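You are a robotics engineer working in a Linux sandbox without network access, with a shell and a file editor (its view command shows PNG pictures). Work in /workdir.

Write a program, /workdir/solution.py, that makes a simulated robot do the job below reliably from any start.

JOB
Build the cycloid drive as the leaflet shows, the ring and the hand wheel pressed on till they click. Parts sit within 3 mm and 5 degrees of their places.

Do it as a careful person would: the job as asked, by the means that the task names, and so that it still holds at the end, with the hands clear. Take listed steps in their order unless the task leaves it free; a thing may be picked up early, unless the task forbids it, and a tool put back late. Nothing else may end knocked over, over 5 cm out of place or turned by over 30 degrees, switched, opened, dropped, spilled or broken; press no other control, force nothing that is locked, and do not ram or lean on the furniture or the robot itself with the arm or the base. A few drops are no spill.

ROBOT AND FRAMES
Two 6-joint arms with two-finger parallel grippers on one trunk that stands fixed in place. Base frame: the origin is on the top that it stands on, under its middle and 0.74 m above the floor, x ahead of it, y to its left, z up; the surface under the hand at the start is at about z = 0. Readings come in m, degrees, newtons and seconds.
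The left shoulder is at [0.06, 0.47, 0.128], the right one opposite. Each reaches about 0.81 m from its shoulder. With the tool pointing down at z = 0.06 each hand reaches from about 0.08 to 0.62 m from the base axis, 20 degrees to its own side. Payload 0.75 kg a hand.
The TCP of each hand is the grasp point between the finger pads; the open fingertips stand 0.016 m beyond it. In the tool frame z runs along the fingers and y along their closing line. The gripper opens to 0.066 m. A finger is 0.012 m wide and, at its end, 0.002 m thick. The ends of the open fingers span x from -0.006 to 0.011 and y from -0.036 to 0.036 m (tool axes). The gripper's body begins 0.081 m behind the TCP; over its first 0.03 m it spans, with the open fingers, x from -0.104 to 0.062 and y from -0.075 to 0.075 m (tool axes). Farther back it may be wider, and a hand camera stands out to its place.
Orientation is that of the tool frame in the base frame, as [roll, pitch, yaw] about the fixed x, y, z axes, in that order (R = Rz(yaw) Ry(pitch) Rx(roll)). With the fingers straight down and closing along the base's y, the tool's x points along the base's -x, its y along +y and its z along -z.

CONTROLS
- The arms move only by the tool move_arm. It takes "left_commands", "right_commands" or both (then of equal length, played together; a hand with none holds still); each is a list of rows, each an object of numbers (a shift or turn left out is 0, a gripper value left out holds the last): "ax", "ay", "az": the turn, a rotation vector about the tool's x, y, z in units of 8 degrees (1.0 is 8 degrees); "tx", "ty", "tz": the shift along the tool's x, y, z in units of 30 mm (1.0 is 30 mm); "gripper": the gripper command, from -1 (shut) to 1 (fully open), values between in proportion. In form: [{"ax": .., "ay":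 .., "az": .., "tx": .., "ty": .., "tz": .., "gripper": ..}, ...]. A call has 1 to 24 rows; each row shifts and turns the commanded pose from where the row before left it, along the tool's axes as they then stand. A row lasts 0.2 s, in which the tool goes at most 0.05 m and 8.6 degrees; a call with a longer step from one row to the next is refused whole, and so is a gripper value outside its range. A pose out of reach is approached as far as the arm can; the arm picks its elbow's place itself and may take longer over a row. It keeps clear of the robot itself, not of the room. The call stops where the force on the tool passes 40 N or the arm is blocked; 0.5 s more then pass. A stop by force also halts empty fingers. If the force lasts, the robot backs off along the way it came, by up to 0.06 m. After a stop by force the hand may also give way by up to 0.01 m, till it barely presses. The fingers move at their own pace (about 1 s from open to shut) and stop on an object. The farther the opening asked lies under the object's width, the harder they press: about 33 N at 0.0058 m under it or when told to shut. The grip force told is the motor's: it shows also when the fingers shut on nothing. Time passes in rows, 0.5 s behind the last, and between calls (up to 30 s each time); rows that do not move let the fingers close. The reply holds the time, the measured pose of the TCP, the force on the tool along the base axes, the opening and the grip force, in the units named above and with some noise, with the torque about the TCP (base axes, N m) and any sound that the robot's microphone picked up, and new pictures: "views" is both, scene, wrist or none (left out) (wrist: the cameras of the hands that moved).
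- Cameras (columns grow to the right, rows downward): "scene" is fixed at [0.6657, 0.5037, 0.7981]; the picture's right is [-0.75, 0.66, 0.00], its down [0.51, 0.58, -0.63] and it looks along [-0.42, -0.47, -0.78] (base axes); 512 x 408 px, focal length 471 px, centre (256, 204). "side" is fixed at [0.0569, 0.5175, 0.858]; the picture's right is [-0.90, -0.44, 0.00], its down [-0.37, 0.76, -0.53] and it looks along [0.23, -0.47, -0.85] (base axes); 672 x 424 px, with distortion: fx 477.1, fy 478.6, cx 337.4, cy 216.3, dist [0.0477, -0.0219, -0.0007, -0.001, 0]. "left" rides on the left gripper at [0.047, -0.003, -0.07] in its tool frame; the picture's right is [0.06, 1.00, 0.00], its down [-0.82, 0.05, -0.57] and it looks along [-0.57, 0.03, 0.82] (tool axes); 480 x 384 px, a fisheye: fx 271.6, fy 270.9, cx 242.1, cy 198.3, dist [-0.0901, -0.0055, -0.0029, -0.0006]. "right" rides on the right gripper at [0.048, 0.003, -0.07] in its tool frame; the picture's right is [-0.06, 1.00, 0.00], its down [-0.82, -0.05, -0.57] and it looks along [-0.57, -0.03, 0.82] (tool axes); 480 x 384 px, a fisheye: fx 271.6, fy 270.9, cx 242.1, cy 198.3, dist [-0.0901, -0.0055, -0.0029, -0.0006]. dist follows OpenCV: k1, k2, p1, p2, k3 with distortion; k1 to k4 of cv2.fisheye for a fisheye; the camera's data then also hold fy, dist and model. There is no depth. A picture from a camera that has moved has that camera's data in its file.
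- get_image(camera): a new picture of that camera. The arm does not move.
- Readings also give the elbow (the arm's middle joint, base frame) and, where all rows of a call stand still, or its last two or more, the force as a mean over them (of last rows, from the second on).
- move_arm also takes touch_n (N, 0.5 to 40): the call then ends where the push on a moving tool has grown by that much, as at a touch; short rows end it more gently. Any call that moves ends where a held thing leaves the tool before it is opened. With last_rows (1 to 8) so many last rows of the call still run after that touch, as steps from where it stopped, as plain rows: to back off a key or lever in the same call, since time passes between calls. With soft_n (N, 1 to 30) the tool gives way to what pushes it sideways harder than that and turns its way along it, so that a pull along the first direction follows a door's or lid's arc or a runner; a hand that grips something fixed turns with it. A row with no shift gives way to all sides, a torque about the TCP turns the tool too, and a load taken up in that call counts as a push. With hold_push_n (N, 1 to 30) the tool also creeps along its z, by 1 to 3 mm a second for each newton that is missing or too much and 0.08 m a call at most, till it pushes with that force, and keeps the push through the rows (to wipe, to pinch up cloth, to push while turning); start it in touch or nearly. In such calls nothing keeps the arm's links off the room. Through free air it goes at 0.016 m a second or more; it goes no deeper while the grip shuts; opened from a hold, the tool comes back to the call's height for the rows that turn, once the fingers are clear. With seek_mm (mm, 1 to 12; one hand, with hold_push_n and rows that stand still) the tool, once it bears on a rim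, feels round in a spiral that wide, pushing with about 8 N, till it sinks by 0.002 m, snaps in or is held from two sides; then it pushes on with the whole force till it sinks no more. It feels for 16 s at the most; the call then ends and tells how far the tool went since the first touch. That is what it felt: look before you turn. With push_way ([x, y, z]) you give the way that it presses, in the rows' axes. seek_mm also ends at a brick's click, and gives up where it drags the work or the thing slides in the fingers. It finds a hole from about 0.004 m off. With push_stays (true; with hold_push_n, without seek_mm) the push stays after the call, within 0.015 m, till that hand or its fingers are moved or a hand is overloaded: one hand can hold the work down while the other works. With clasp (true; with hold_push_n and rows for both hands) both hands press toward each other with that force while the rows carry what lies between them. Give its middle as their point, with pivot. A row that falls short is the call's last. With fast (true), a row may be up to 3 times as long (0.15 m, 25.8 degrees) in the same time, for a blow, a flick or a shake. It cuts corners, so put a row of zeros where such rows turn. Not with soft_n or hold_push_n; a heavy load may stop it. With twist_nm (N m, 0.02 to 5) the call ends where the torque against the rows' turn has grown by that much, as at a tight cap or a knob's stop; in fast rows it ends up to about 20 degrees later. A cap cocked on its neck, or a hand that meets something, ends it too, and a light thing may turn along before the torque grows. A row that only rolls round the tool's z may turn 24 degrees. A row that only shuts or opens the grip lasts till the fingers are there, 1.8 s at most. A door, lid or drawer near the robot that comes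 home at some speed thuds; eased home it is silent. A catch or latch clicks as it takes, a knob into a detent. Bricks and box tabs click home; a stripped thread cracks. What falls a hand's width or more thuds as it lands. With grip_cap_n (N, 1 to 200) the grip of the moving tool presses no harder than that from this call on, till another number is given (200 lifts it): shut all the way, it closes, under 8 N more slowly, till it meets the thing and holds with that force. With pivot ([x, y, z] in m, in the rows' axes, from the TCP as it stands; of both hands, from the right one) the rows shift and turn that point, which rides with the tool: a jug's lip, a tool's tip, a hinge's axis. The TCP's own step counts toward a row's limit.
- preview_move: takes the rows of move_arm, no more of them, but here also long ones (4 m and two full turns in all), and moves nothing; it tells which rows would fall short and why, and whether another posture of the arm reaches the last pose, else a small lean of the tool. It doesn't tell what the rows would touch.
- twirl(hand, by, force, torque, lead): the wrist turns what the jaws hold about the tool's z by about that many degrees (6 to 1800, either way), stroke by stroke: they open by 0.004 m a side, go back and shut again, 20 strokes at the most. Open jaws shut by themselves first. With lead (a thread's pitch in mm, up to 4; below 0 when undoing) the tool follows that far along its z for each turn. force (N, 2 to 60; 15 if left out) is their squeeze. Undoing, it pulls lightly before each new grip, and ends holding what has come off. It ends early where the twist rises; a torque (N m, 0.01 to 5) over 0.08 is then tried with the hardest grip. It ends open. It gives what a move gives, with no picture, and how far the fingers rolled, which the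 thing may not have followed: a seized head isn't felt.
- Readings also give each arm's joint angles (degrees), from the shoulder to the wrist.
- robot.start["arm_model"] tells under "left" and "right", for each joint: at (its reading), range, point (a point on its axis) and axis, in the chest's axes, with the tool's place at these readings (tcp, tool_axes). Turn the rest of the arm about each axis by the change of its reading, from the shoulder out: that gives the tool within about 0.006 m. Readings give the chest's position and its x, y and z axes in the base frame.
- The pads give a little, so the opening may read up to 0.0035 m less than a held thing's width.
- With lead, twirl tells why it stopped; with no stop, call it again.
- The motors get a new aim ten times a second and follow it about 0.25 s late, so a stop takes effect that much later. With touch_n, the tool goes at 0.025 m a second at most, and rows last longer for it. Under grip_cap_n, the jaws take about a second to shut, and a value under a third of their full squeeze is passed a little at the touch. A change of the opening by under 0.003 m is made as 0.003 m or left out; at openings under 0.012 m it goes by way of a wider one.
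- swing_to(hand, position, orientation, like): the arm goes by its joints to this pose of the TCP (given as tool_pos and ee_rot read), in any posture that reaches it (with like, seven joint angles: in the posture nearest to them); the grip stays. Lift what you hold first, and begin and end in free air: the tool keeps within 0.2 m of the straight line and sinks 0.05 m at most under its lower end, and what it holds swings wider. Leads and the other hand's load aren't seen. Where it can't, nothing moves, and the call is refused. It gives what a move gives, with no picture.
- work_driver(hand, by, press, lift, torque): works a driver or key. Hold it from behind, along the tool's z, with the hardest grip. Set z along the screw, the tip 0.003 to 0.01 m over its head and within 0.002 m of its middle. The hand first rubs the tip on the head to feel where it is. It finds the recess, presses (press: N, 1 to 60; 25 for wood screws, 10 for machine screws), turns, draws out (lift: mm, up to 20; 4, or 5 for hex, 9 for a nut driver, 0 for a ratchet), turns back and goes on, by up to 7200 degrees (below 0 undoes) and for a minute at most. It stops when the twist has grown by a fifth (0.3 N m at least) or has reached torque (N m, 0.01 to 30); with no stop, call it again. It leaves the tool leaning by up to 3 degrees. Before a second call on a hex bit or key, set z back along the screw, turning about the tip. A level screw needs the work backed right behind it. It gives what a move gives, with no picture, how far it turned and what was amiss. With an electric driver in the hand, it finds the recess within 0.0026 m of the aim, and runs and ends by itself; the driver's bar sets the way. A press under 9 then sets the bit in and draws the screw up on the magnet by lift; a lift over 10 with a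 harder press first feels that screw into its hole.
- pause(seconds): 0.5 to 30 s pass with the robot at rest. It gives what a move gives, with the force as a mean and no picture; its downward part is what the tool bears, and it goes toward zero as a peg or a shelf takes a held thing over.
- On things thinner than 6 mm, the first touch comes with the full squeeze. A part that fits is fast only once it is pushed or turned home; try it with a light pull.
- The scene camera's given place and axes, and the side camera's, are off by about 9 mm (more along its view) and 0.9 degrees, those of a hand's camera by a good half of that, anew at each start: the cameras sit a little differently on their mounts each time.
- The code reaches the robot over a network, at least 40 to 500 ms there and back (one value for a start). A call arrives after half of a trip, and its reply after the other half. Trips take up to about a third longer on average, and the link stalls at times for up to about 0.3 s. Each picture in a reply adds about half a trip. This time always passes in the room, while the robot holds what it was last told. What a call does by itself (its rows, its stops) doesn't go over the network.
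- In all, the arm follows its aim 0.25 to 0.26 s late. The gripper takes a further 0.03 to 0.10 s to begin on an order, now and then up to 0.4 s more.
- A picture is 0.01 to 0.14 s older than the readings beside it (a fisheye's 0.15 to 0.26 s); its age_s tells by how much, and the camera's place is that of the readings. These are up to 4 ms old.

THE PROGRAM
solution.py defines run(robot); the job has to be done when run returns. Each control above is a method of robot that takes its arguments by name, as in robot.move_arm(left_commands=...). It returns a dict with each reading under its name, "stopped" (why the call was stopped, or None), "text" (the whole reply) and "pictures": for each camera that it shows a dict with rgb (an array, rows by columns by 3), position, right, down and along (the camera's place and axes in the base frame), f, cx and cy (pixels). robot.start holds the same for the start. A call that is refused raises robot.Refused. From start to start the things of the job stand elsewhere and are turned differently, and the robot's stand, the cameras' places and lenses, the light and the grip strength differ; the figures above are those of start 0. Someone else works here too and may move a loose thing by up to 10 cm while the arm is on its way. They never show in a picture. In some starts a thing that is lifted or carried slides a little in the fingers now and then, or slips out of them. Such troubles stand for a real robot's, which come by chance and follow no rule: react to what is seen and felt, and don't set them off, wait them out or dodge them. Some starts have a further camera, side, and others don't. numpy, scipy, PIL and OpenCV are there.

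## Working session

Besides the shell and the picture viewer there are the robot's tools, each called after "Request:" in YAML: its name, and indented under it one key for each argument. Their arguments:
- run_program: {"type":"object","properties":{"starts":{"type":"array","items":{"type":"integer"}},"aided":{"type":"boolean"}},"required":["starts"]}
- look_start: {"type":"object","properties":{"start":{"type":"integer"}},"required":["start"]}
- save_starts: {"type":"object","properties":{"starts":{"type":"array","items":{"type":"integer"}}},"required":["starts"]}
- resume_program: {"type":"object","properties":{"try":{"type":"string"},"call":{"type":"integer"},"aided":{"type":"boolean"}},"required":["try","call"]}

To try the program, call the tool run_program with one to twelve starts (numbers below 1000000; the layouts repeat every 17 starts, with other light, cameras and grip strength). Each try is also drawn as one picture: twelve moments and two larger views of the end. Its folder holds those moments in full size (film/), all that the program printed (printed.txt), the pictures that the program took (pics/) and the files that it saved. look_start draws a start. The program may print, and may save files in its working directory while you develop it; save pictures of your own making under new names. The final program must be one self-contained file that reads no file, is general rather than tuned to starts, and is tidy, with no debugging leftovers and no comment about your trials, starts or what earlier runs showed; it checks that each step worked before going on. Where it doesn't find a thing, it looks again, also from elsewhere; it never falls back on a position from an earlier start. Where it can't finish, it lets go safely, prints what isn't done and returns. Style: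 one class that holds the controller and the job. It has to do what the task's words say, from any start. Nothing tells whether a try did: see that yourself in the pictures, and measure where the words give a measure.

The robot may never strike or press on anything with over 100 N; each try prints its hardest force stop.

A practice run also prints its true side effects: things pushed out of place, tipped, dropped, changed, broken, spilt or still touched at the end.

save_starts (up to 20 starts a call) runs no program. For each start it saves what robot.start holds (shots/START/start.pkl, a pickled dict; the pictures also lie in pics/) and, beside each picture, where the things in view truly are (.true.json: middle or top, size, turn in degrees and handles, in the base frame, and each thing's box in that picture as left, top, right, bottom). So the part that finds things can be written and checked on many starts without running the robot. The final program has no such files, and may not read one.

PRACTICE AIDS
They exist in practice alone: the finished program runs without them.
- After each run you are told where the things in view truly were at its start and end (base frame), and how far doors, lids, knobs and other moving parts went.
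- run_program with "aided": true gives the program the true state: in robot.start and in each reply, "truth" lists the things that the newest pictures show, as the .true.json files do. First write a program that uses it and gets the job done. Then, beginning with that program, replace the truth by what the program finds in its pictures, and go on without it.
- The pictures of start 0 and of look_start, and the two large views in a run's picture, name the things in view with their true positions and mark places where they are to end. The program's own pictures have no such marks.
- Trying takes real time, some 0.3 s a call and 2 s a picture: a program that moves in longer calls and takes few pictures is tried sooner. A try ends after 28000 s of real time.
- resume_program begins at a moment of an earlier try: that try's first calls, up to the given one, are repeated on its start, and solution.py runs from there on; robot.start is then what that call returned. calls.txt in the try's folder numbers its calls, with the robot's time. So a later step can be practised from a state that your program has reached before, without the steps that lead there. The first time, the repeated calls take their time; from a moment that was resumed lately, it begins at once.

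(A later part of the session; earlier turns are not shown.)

```bash
cd /workdir; ls; ls dev; wc -l dev/p*.py; cat dev/p4_job.py | head -520
```

```text
dev
dev_019
pics
runs
shots
solution.py
start0
base0.py
basebias.py
basefits.pkl
basefits2.pkl
basefits3.pkl
build.py
camdata.py
camest.py
camest2.py
camsets.pkl
camtab.py
colours.py
drift.py
drops.py
e1.py
e2.py
e3.py
e4.py
e5.py
e6.py
e7.py
e8.py
ed.py
errmodel.py
fitbase.py
fitbase2.py
fitbase3.py
fitfinger.py
fitshape.py
full.py
g.png
grid.py
hooks.py
insp.py
kin0.py
lg.sh
lib.py
m0.png
m1.png
mont.py
mv.py
p1_tools.py
p2_parts.py
p3_class.py
p4_job.py
pecks.py
plan_test.py
plot.py
sf.py
showlog.py
slips.py
steps.py
survey.py
survey.txt
t1.py
t2.py
t3.py
t4.py
t5.py
t6.py
vis0.py
  435 dev/p1_tools.py
  295 dev/p2_parts.py
  511 dev/p3_class.py
  547 dev/p4_job.py
   26 dev/pecks.py
   33 dev/plan_test.py
   13 dev/plot.py
 1860 total

    # ------------------------------------------------------------ planning

    def seats(self, kind):
        """The free places for this kind of part, in the base's frame."""
        x, z = np.array(kind.seat) * MM
        places = [flat(px * MM, py * MM, 0, z) for px, py in PINS] if kind is ROLLER else [flat(x, 0, 0, z)]
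        return [seat for seat in places
                if all(part.kind is not kind or apart(part.seat, seat) > 0.01 for part in self.built)]

    def effort(self, arm, kind, T, spared):
        """What it costs to take or leave a part with the tool at T, coming from above."""
        gap = (kind.width + kind.play) * MM
        cost = self.strain(arm, T, gap, spared)
        return cost if cost == np.inf else cost + self.strain(arm, raised(T, 0.048), gap, spared)

    def transfer(self, things, targets, spared=(), leans=LEANS):
        """The cheapest way for one arm to take one of the things, all of a kind, to one of the poses."""
        kind, best = things[0].kind, Record(cost=np.inf)
        yaws = np.array(kind.holds)[:, 3]
        turns = yaws[:, None] - yaws
        misfit = np.where(abs(wrap(turns, kind.period)) < 1e-3, 0, np.inf) if kind.period else 0 * turns
        for lean, arm in product(leans, self.arms):
            extra = (lean / (10 * DEG)) ** 2 + 0.5 * arm.parked + 4 * (kind is CAM and lean > OVERHEAD)
            if extra >= best.cost:
                continue
            grasps = [grasp(hold, lean) for hold in kind.holds]
            takes = np.array([[self.effort(arm, kind, thing.T @ G, [thing]) for G in grasps] for thing in things])
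            if takes.min() == np.inf:
                continue
            puts = np.array([[self.effort(arm, kind, T @ G, [*things, *spared]) for G in grasps] for T in targets])
            total = extra + takes.min(0)[:, None] + puts.min(0) + misfit
            take, put = np.unravel_index(total.argmin(), total.shape)
            if total[take, put] < best.cost:
                best = Record(cost=total[take, put], arm=arm, thing=things[takes[:, take].argmin()],
                              grasp=grasps[take], gap=(kind.width + kind.play) * MM, target=targets[puts[:, put].argmin()])
        return best

    def free_spots(self, kind, spared=()):
        """Bare places on the table between the arms, the roomiest and best reached first."""
        xy = lattice(np.arange(0.1, 0.45, 0.02), np.arange(-0.24, 0.241, 0.02))
        points = np.c_[xy, np.zeros(len(xy))]
        rooms = [np.linalg.norm(xy - thing.T[:2, 3], axis=1) - thing.kind.radius * MM
                 for thing in self.loose + self.rests if not any(thing is other for other in spared)]
        rooms += [np.linalg.norm((abs(carry(inv(self.base.T), points)[:, :2]) - 0.062).clip(0), axis=1),
                  behind_leaflet(carry(inv(self.leaflet), points)).max(1) - 0.05, np.hypot(*xy.T) - 0.1]
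        room = np.min(rooms, 0) - kind.radius * MM
        far = np.max([np.linalg.norm(xy - SHOULDER[hand][:2], axis=1) for hand in HANDS], 0)
        return [xy[i] for i in np.argsort(far.clip(0.53) - room.clip(0, 0.03)) if room[i] > 0.008]

    def ferry(self, things, targets):
        """A first leg to a place on the table from where the part can be taken on to one of the poses."""
        kind, best = things[0].kind, Record(cost=np.inf)
        for count, spot in enumerate(self.free_spots(kind, things)[:30]):
            for yaw in np.arange(3) / 3 * kind.period if kind.period else [0]:
                stop = Record(kind=kind, T=flat(*spot, yaw))
                second = self.transfer([stop], targets, [self.base, *things])
                if second.cost < best.cost:
                    first = self.transfer(things, [stop.T], leans=np.r_[LEANS, STEEP_LEANS])
                    first.cost += second.cost
                    best = min(best, first, key=lambda plan: plan.cost)
            if best.cost < 3 + count:
                break
        return best

    def best_target(self, arm, targets, spared=()):
        """Of the poses, and those that look the same, the one to which the held part is best brought."""
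        kind = arm.held.kind
        turns = np.arange(0, TURN - 1e-6, kind.period or TURN / 36)
        options = [T @ flat(yaw=turn) for T in targets for turn in turns]
        tools = [T @ inv(arm.held.in_hand) for T in options]
        costs = [self.effort(arm, kind, T, spared) + 0.2 * abs(joints_for(arm.name, T)[5] - arm.q[5]) for T in tools]
        return options[np.argmin(costs)] if min(costs) < np.inf else None

    # ------------------------------------------------------------ taking a part

    def pick(self, plan):
        """Takes a part as planned. Tells whether it did; if the part has moved, a new plan is needed."""
        arm, thing, kind = plan.arm, plan.thing, plan.thing.kind
        planned = thing.T
        above = top_of(kind, planned) - carry(planned @ plan.grasp, TIP)[2]
        self.travel(arm, raised(planned @ plan.grasp, max(above + 0.03, 0.045)), FULL_GAP)
        if thing.place == 'table' and not self.still_there(arm, thing, plan.grasp):
            return False
        self.grip(arm, plan.gap)
        if not self.thread(arm, lambda: raised(thing.T @ plan.grasp, above), TIP, kind.leeway * MM,
                           lambda: self.measure(self.look(arm), thing), PECKS[:8]):
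            self.rise(arm, 0.04)
            return False
        self.settle(arm, thing.T @ plan.grasp, level=1.1 * MM, height=0.8 * MM, tries=4)
        self.measure(self.look(arm), thing)
        self.grip(arm, 0)
        thing.in_hand = inv(self.tool(arm)) @ thing.T
        thing.in_hand[1, 3] -= carry(thing.in_hand @ plan.grasp, TIP)[1]
        arm.held = thing
        self.forget(thing)
        if thing.foot:
            self.rests.append(Record(kind=kind, T=thing.T))
        self.check_grip(arm)
        self.check_hold(self.look(arm))
        self.rise(arm, 0.045)
        return True

    def still_there(self, arm, thing, hold):
        """Whether a loose part is still fit to be taken by this hold. If it is gone, looks round for it."""
        kind, before = thing.kind, thing.T
        if any(thing is other for other in self.restock(self.look(arm), kind, before)):
            return (abs(wrap(yaw_of(thing.T) - yaw_of(before))) < 25 * DEG
                    and self.effort(arm, kind, thing.T @ hold, [thing]) < np.inf)
        self.forget(thing)
        known = len(self.loose)
        for view in self.look_round(before[:3, 3], 0.26):
            self.restock(view, kind, before)
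            if len(self.loose) > known:
                break
        return False

    def forget(self, thing):
        self.loose = [other for other in self.loose if other is not thing]

    def rise(self, arm, height):
        T = self.tool(arm)
        self.drive(arm, [self.aim(arm, raised(T, share * height)) for share in (0.3, 1)], speed=0.012, free=False)

    def gripped(self, arm):
        return abs(arm.gap - (arm.held.kind.width - 1) * MM) < 3.5 * MM

    def check_grip(self, arm):
        if not self.gripped(arm):
            raise Trouble(f'the {arm.held.kind.name} is not held as it should be')

    def check_hold(self, view):
        """Measures how the part sits between the fingers, where it may have slid. Tells whether it is seen."""
        thing, to_camera = view.arm.held, inv(view.mount)
        outline = outline_in(view, whole(thing.kind))
        doubt = spread(0.8, 0.8, 1.5, 2 if thing.kind.period else 0.1)
        fits = [fit_pose(view, outline, to_camera @ thing.in_hand, doubt, (7, 5, 3, 2, 2))]
        if not fits[0] or fits[0].share < 0.75:
            slid = []
            for swing in np.arange(-24, 25, 4) * DEG:
                T = to_camera @ pose(TIP, (0, swing, 0)) @ pose(-TIP) @ thing.in_hand
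                shifts = lattice(np.arange(-6, 7) * MM, [0], np.arange(-4, 9) * MM) @ (view.mount @ T)[:3, :3]
                edges = outline(T)
                if len(edges) >= 14:
                    scores = edge_scores(view, edges, T, shifts, 1.5)
                    slid.append((scores.max(), T @ pose(shifts[scores.argmax()])))
            for _, T in sorted(slid, key=lambda entry: -entry[0])[:3]:
                fits.append(fit_pose(view, outline, T, doubt, (5, 3, 2, 2)))
        fit = max(filter(None, fits), key=lambda fit: fit.share + 0.12 * (fit is fits[0]), default=None)
        return self.accept_hold(view, fit)

    def accept_hold(self, view, fit):
        if fit is None or fit.share < 0.55:
            return False
        view.arm.held.in_hand = view.mount @ fit.T
        return True

    # ------------------------------------------------------------ putting a part down

    def holding(self, arm, T):
        """The tool's pose that has the held part at T."""
        return T @ inv(arm.held.in_hand)

    def lower(self, arm, T, point, push, speed=0.003):
        """Lowers a point of the tool in steps to its place at pose T, or till it bears on something.
        Tells how high over that place it stays."""
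        def height():
            return (carry(self.tool(arm), point) - carry(T, point))[2]

        aim = height()
        while True:
            aim = max(aim - 0.009, -push)
            self.drive(arm, [self.nearest(arm, raised(T, aim), point)[0]], speed, free=False)
            if aim == -push or height() > aim + 0.009:
                return height()

    def thread(self, arm, mouth, point, leeway, watch, pecks):
        """Brings a point of the tool down past a tight place, at which mouth() gives the tool's pose.
        Before each try, watch() measures things anew. Tells whether it went in."""
        for count, (x, y) in enumerate(pecks):
            self.settle(arm, pose((x, y, 0.004)) @ mouth(), point, 2.5 * leeway, 2 * MM)
            if not watch():
                return False
            self.settle(arm, pose((x, y, 0.003)) @ mouth(), point, leeway, 1.5 * MM)
            if any(self.lower(arm, pose((x, y, 0)) @ mouth(), point, push, 0.0011) < -0.002 for push in (0.005, 0.008)):
                return True
            self.rise(arm, 0.005)
            if count % 4 == 3:
                self.anchor(arm)
        return False

    def let_go(self, arm):
        thing = arm.held
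        thing.T = self.tool(arm) @ thing.in_hand
        self.drive(arm, [arm.q], free=False)
        self.grip(arm, (thing.kind.width + thing.kind.play) * MM)
        arm.held = None
        self.rise(arm, 0.05)
        self.grip(arm, FULL_GAP)
        return thing

    def set_down(self, arm, wish=None):
        """Stands the held part on a bare place of the table, if it can at the pose wished for. A part that
        was taken lying is turned as upright as the table lets the hand, and tips onto its foot from there."""
        thing, kind = arm.held, arm.held.kind
        self.check_grip(arm)
        self.check_hold(self.look(arm))
        swing = pose(TIP, (0, np.sign(thing.in_hand[0, 2]) * 2 * DEG, 0)) @ pose(-TIP)
        while carry(inv(thing.in_hand), HAND_BULK)[:, 2].min() < 0.016 and thing.in_hand[2, 2] > -0.95:
            thing.in_hand = swing @ thing.in_hand
        yaw = yaw_of(self.tool(arm) @ thing.in_hand)
        spots_near = sorted(self.free_spots(kind)[:80], key=lambda spot: np.linalg.norm(spot - self.tool(arm)[:2, 3]))
        places = ([] if wish is None else [wish]) + [flat(*spot, yaw) for spot in spots_near]
        T = next((T for T in (self.best_target(arm, [place]) for place in places) if T is not None), None)
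        if T is None:
            raise Trouble(f'there is no place to put the {kind.name} down')
        self.travel(arm, self.holding(arm, raised(T, 0.04)))
        self.check_grip(arm)
        self.settle(arm, self.holding(arm, raised(T, 0.01)), level=2 * MM, height=2 * MM)
        self.lower(arm, self.holding(arm, T), thing.in_hand[:3, 3], 0.004)
        self.let_go(arm)
        thing.place, thing.foot, thing.T = 'table', 0., flat(*thing.T[:2, 3], yaw_of(thing.T))
        self.loose.append(thing)

    # ------------------------------------------------------------ putting a part in

    def check_base(self, view, anew=True):
        if not self.see_base(view, anew):
            self.base_lost = True
            raise Trouble('the base is not where it was')

    def watch(self, arm, anew=False):
        """Measures the held part and the base in one picture."""
        view = self.look(arm)
        self.check_grip(arm)
        self.check_hold(view)
        self.check_base(view, anew)
        return True

    def insert(self, arm):
        """Takes the held part to a free seat and leaves it there."""
        kind = arm.held.kind
        for _ in range(4):
            base = self.base.T
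            target = self.best_target(arm, [base @ seat for seat in self.seats(kind)], [self.base])
            if target is None:
                raise Trouble(f'the {kind.name} can\'t reach its seat as it is held')
            seat, tool = inv(base) @ target, self.holding(arm, target)
            self.travel(arm, raised(tool, self.summit() + 0.012 - seat[2, 3]))
            self.watch(arm, anew=True)
            change = inv(tool) @ self.holding(arm, self.base.T @ seat)
            if np.linalg.norm(change[:3, 3]) < 0.008 and np.linalg.norm(untwist(change)[3:]) < 6 * DEG:
                break
        pecks = PECKS[:2] if kind is WHEEL else PECKS       # a wheel that misses swings round in the fingers
        for height, shift, leeway in kind.gates:
            gate = pose((shift * MM, 0, height * MM - seat[2, 3])) @ seat
            if not self.thread(arm, lambda: self.holding(arm, self.base.T @ gate), arm.held.in_hand[:3, 3],
                               leeway * MM, lambda: self.watch(arm), pecks):
                raise Trouble(f'the {kind.name} does not go on')
        if kind not in (FLANGE, WHEEL):     # these slide down by themselves: the hand would turn the cam with them
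            self.lower(arm, self.holding(arm, self.base.T @ seat), arm.held.in_hand[:3, 3], 0.003)
        self.enter(self.let_go(arm), seat)

    def enter(self, part, seat):
        """Counts a part as built; it has yet to be checked."""
        part.place, part.seat, part.checked = 'base', seat, False
        self.built.append(part)

    def inspect(self, view, part):
        """A part's pose relative to its seat, or None if the view doesn't show it there."""
        seat = inv(view.T) @ self.base.T @ part.seat
        doubt = spread(0.8, 1, 0.7, 6 if part.kind.period else 0.1)
        fit = fit_pose(view, self.outline(view, part), seat, doubt, (6, 4, 3, 2, 2))
        seen = fit and fit.share > (0.45 if part.kind is WHEEL else 0.58)
        return inv(seat) @ fit.T if seen and in_place(part.kind, inv(seat) @ fit.T) else None

    def height_over_seat(self, part):
        """How high a part lies over its seat, or None if it isn't seen there from any side."""
        arm = next((arm for arm in self.arms if not arm.parked), self.arms[0])
        for views in ([self.look(arm)], self.look_round(self.base.T[:3, 3], 0.19)):
            for view in views:
                T = self.inspect(view, part) if self.see_base(view, anew=True) else None
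                if T is not None:
                    return T[2, 3]
        return None

    def press(self, arm):
        """Pushes straight down, harder and harder, till something clicks."""
        for force in (6, 11, 16, 21, 26, 31):
            levers = joint_effects(arm.name, arm.q, carry(chain(arm.name, arm.q)[0], TIP))[2]
            self.drive(arm, [arm.q - force * levers / STIFFNESS], speed=0.004, free=False)
            self.send(arm, [{'tx': 0.}])
            if self.clicked:
                break
        self.drive(arm, [arm.q], free=False)

    def reach_over_base(self, kind, holds, gap):
        """Brings the open fingers of the better placed arm to one of the holds, given in the base's frame."""
        def cost(option):
            arm, lean, hold = option
            return (lean / (5 * DEG)) ** 2 + arm.parked + self.effort(arm, kind, self.base.T @ grasp(hold, lean), [self.base])

        best = min(product(self.arms, LEANS, holds), key=cost)
        if cost(best) == np.inf:
            raise Trouble(f'the {kind.name} on the base is out of reach')
        arm, G = best[0], grasp(best[2], best[1])
        self.travel(arm, raised(self.base.T @ G, 0.04), gap)
        self.check_base(self.look(arm))
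        self.settle(arm, raised(self.base.T @ G, 0.014), level=MM, height=2.5 * MM)
        self.settle(arm, self.base.T @ G, level=0.8 * MM, height=0.9 * MM)
        return arm

    def press_ring(self):
        """The ring has to be pressed evenly, so the fingers spread in its bore and bear on both sides of it."""
        arm = self.reach_over_base(RING, holds((0, 0, 29.5), 6, 30 * DEG), 0.057)
        self.grip(arm, FULL_GAP)
        self.press(arm)
        self.grip(arm, 0.056)
        self.rise(arm, 0.05)
        self.grip(arm, FULL_GAP)

    def press_wheel(self):
        arm = self.reach_over_base(WHEEL, holds((0, 0, 64), 12), 0.014)
        self.lower(arm, raised(self.tool(arm), -0.005), TIP, 0.002)
        self.press(arm)
        self.rise(arm, 0.05)
        self.grip(arm, FULL_GAP)

    def cam_turn(self, cam):
        """By how much the cam is turned from its place, as seen from four sides."""
        turns = []
        for yaw in np.arange(4) * TURN / 4:
            options = [(arm, self.base.T @ grasp((10 * np.cos(yaw), 10 * np.sin(yaw), 56, yaw), lean), lean)
                       for arm in self.arms for lean in LEANS[LEANS < OVERHEAD]]
            costs = [self.strain(arm, T, FULL_GAP, [self.base]) + 9 * arm.parked + 5 * abs(lean) for arm, T, lean in options]
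            if min(costs) < np.inf:
                arm, T, _ = options[np.argmin(costs)]
                self.travel(arm, T, FULL_GAP)
                view = self.look(arm)
                self.check_base(view, anew=not turns)
                guess = inv(view.T) @ self.base.T @ cam.seat
                fit = fit_pose(view, outline_in(view, SUNK_CAM), guess, spread(1.5, 0.2, 0.05, 20), (7, 5, 3, 2, 2))
                if fit and fit.share > 0.55:
                    turns.append(yaw_of(inv(guess) @ fit.T))
        return np.mean(turns) if turns else 0.

    def true_cam(self):
        """The bearing and the disc turn the light cam as they go on, so it is turned back by its shaft."""
        cam = next(part for part in self.built if part.kind is CAM)
        for _ in range(3):
            turn = self.cam_turn(cam)
            if abs(turn) < 1.5 * DEG:
                return
            arm = self.reach_over_base(CAM, holds((0, 0, 40), 12), 0.024)
            self.grip(arm, 0)
            axis = self.tool(arm) @ pose(TIP)
            axis = flat(*axis[:2, 3])
            self.drive(arm, [self.nearest(arm, axis @ flat(yaw=-turn) @ inv(axis) @ self.tool(arm), TIP, 2 * MM)[0]], free=False)
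            self.grip(arm, 0.024)
            self.rise(arm, 0.025)

    def finish(self, part):
        """Checks that the part sits at its seat, and does what else it needs there."""
        kind = part.kind
        height = self.height_over_seat(part)
        if kind in (RING, WHEEL) and not self.clicked and (height is not None or kind is WHEEL):
            (self.press_ring if kind is RING else self.press_wheel)()
            height = self.height_over_seat(part)
            if not self.clicked and height is not None and (kind is WHEEL or height > 1.3 * MM):
                raise Trouble(f'the {kind.name} has not clicked')
        if height is None and not (kind is WHEEL and self.clicked):
            self.built.pop()
            raise Trouble(f'the {kind.name} is not at its seat')
        if kind is DISC:
            self.true_cam()
        part.checked = True

    # ------------------------------------------------------------ parts that fell

    def find_missing(self, kind):
        """Looks for a part that fell or was overlooked: on the base, then wherever its colour shows."""
        thing = self.examine(kind, self.base.T[:2, 3])
        if thing is None:
            views = [view for arm in self.arms for view in self.survey(arm)]
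            rows = [row for view in views for row in spots([view], kind, TABLE, self.leaflet)]
            for place in distinct([row for row in rows if not self.on_base(row[1:])], self.whereabouts(kind), 0.02)[:6]:
                thing = thing or self.examine(kind, place[1:])
        if thing is None:
            raise Trouble(f'a {kind.name} is nowhere to be seen')
        for seat in self.seats(kind):
            if in_place(kind, inv(self.base.T @ seat) @ thing.T):
                return self.enter(thing, seat)
        foot = kind.lies * MM * (thing.T[2, 3] > kind.lies * MM / 2)
        if tilt_of(thing.T) < 4 * DEG and abs(thing.T[2, 3] - foot) < 3 * MM and not self.on_base(thing.T[:2, 3]):
            thing.place, thing.foot, thing.T = 'table', foot, flat(*thing.T[:2, 3], yaw_of(thing.T), foot)
            return self.loose.append(thing)
        plan = self.rescue(thing)
        if self.pick(plan):
            self.set_down(plan.arm)

    def whereabouts(self, kind):
        """Where the known parts of a kind are."""
        return ([thing.T[:2, 3] for thing in self.loose if thing.kind is kind]
                + [(self.base.T @ part.seat)[:2, 3] for part in self.built if part.kind is kind])

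    def examine(self, kind, place):
        """Looks closely for a part near a place, however it lies. Gives it, or None."""
        views = list(self.look_round(np.r_[place, 0.01], 0.19))
        if np.linalg.norm(place - self.base.T[:2, 3]) < 0.12:
            for view in views:
                self.see_base(view, anew=view is views[0])
        rows = [np.r_[row, lift] for lift in np.arange(-9, 46, 9) * MM
                for row in spots(views, kind, place + [[-0.075], [0.075]], self.leaflet, lift)]
        best, most = None, 0.55
        for _, x, y, lift in distinct(rows, self.whereabouts(kind), 0.011)[:3]:
            middle = np.array([x, y, max(lift + (kind.bands[0] - min(kind.height / 2, 6)) * MM, 5 * MM)])
            for T in self.likely_poses(views, kind, middle):
                thing = Record(kind=kind, place='fallen', T=T, foot=0.)
                self.follow(views, thing, spread(3, 3, 10, 10), 7)
                share = self.follow(views, thing, spread(1.5, 1.5, 4, 4), 3)
                if share > most and distinct([np.r_[0, thing.T[:2, 3]]], self.whereabouts(kind), 0.008):
                    best, most = thing, share
        return best

    def likely_poses(self, views, kind, middle):
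        """The poses of a fallen part, with its middle near a point, that suit the views best."""
        shifts = lattice(*[np.linspace(-1, 1, 7) * max(kind.radius / 4, 7) * MM] * 2, np.linspace(-8, 8, 5) * MM)
        outlines = [self.outline(view, Record(kind=kind, place='fallen')) for view in views]
        found = []
        for posture in postures(kind):
            T, scores = pose(middle) @ posture, np.zeros(len(shifts))
            for view, outline in zip(views, outlines):
                edges = outline(inv(view.T) @ T)
                if len(edges) >= 14:
                    edges = edges[::len(edges) // 80 + 1]
                    scores += edge_scores(view, edges, inv(view.T) @ T, shifts @ T[:3, :3], 1 + kind.radius / 25)
            found.append((scores.max(), pose(shifts[scores.argmax()]) @ T))
        return [T for _, T in sorted(found, key=lambda entry: -entry[0])[:10]]

    def rescue(self, thing):
        """The best way to take a fallen part: with the fingers level, clear of what lies round it, and
        leaning so that they can stand it up."""
        kind, best = thing.kind, Record(cost=np.inf)
        close = [other for other in self.loose if apart(other.T, thing.T) < (other.kind.radius + kind.radius) * MM + 0.03]
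        round_it = ([(BASE.shape, self.base.T)] + [(part.kind.shape, self.base.T @ part.seat) for part in self.built]
                    + [(other.kind.shape, other.T) for other in close])
        for hold, lean, play in product(kind.holds, np.arange(-90, 91, 5) * DEG, (kind.play, 6)):
            G = grasp(hold, lean) @ pose((0, 0, 3 * MM * abs(np.sin(lean))))
            T, gap = thing.T @ G, (kind.width + play) * MM
            cost = (lean / (20 * DEG)) ** 2 + (T[2, 1] / 0.1) ** 2 + 2 * (play < kind.play)
            if cost >= best.cost or T[2, 2] > -0.5:
                continue
            fingers = carry(T, finger_bulk(gap))
            cost += 0.5 * (sum(inside(shape, carry(inv(where), fingers)).sum() for shape, where in round_it)
                           + (fingers[:, 2] < 0).sum())
            for arm in self.arms:
                total = cost + self.effort(arm, kind, T, [self.base, *close]) if cost < best.cost else np.inf
                if total < best.cost:
                    best = Record(cost=total, arm=arm, thing=thing, grasp=G, gap=gap)
        if best.cost == np.inf:
            raise Trouble(f'the fallen {kind.name} is out of reach')
        return best

    # ------------------------------------------------------------ the job

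    def add_part(self, kind):
        """Takes a loose part to its seat, or to a place from where the other arm can."""
        things = [thing for thing in self.loose if thing.kind is kind]
        targets = [self.base.T @ seat for seat in self.seats(kind)]
        plan = direct = self.transfer(things, targets, [self.base])
        if direct.cost > 8:
            plan = min(direct, self.ferry(things, targets), key=lambda way: way.cost + 4 * (way is not direct))
        if plan.cost == np.inf:
            raise Trouble(f'the {kind.name} is out of reach')
        if not self.pick(plan):
            return
        if plan is direct:
            self.insert(plan.arm)
        else:
            self.set_down(plan.arm, plan.target)

    def free_hands(self):
        """Draws the hands back after a step went wrong, and puts down what they hold."""
        for arm in self.arms:
            if arm.parked:
                continue
            if arm.held and not self.gripped(arm):
                self.grip(arm, arm.gap + arm.held.kind.play * MM)
                arm.held = None
            self.rise(arm, 0.05)
            self.anchor(arm)
            if arm.held:
                self.set_down(arm)
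            self.grip(arm, FULL_GAP)
        self.upset = False

    def step(self, kind):
        """Does the next thing that the parts of this kind need."""
        if self.upset:
            self.free_hands()
        elif not self.ready:
            self.get_ready()
        elif self.base_lost:
            self.find_base([view for arm in self.arms for view in self.survey(arm)])
        elif self.built and not self.built[-1].checked:
            self.finish(self.built[-1])
        elif sum(thing.kind is kind for thing in self.loose) < len(self.seats(kind)):
            self.find_missing(kind)
        else:
            self.add_part(kind)

    def done(self, kind):
        return not self.seats(kind) and all(part.checked for part in self.built if part.kind is kind)

    def build(self):
        """Puts in all the parts in their order, as far as that can be done."""
        for kind in PARTS:
            patience, self.clicked = 40 + 4 * len(self.seats(kind)), False
            while not self.done(kind):
                if patience < 0:
```

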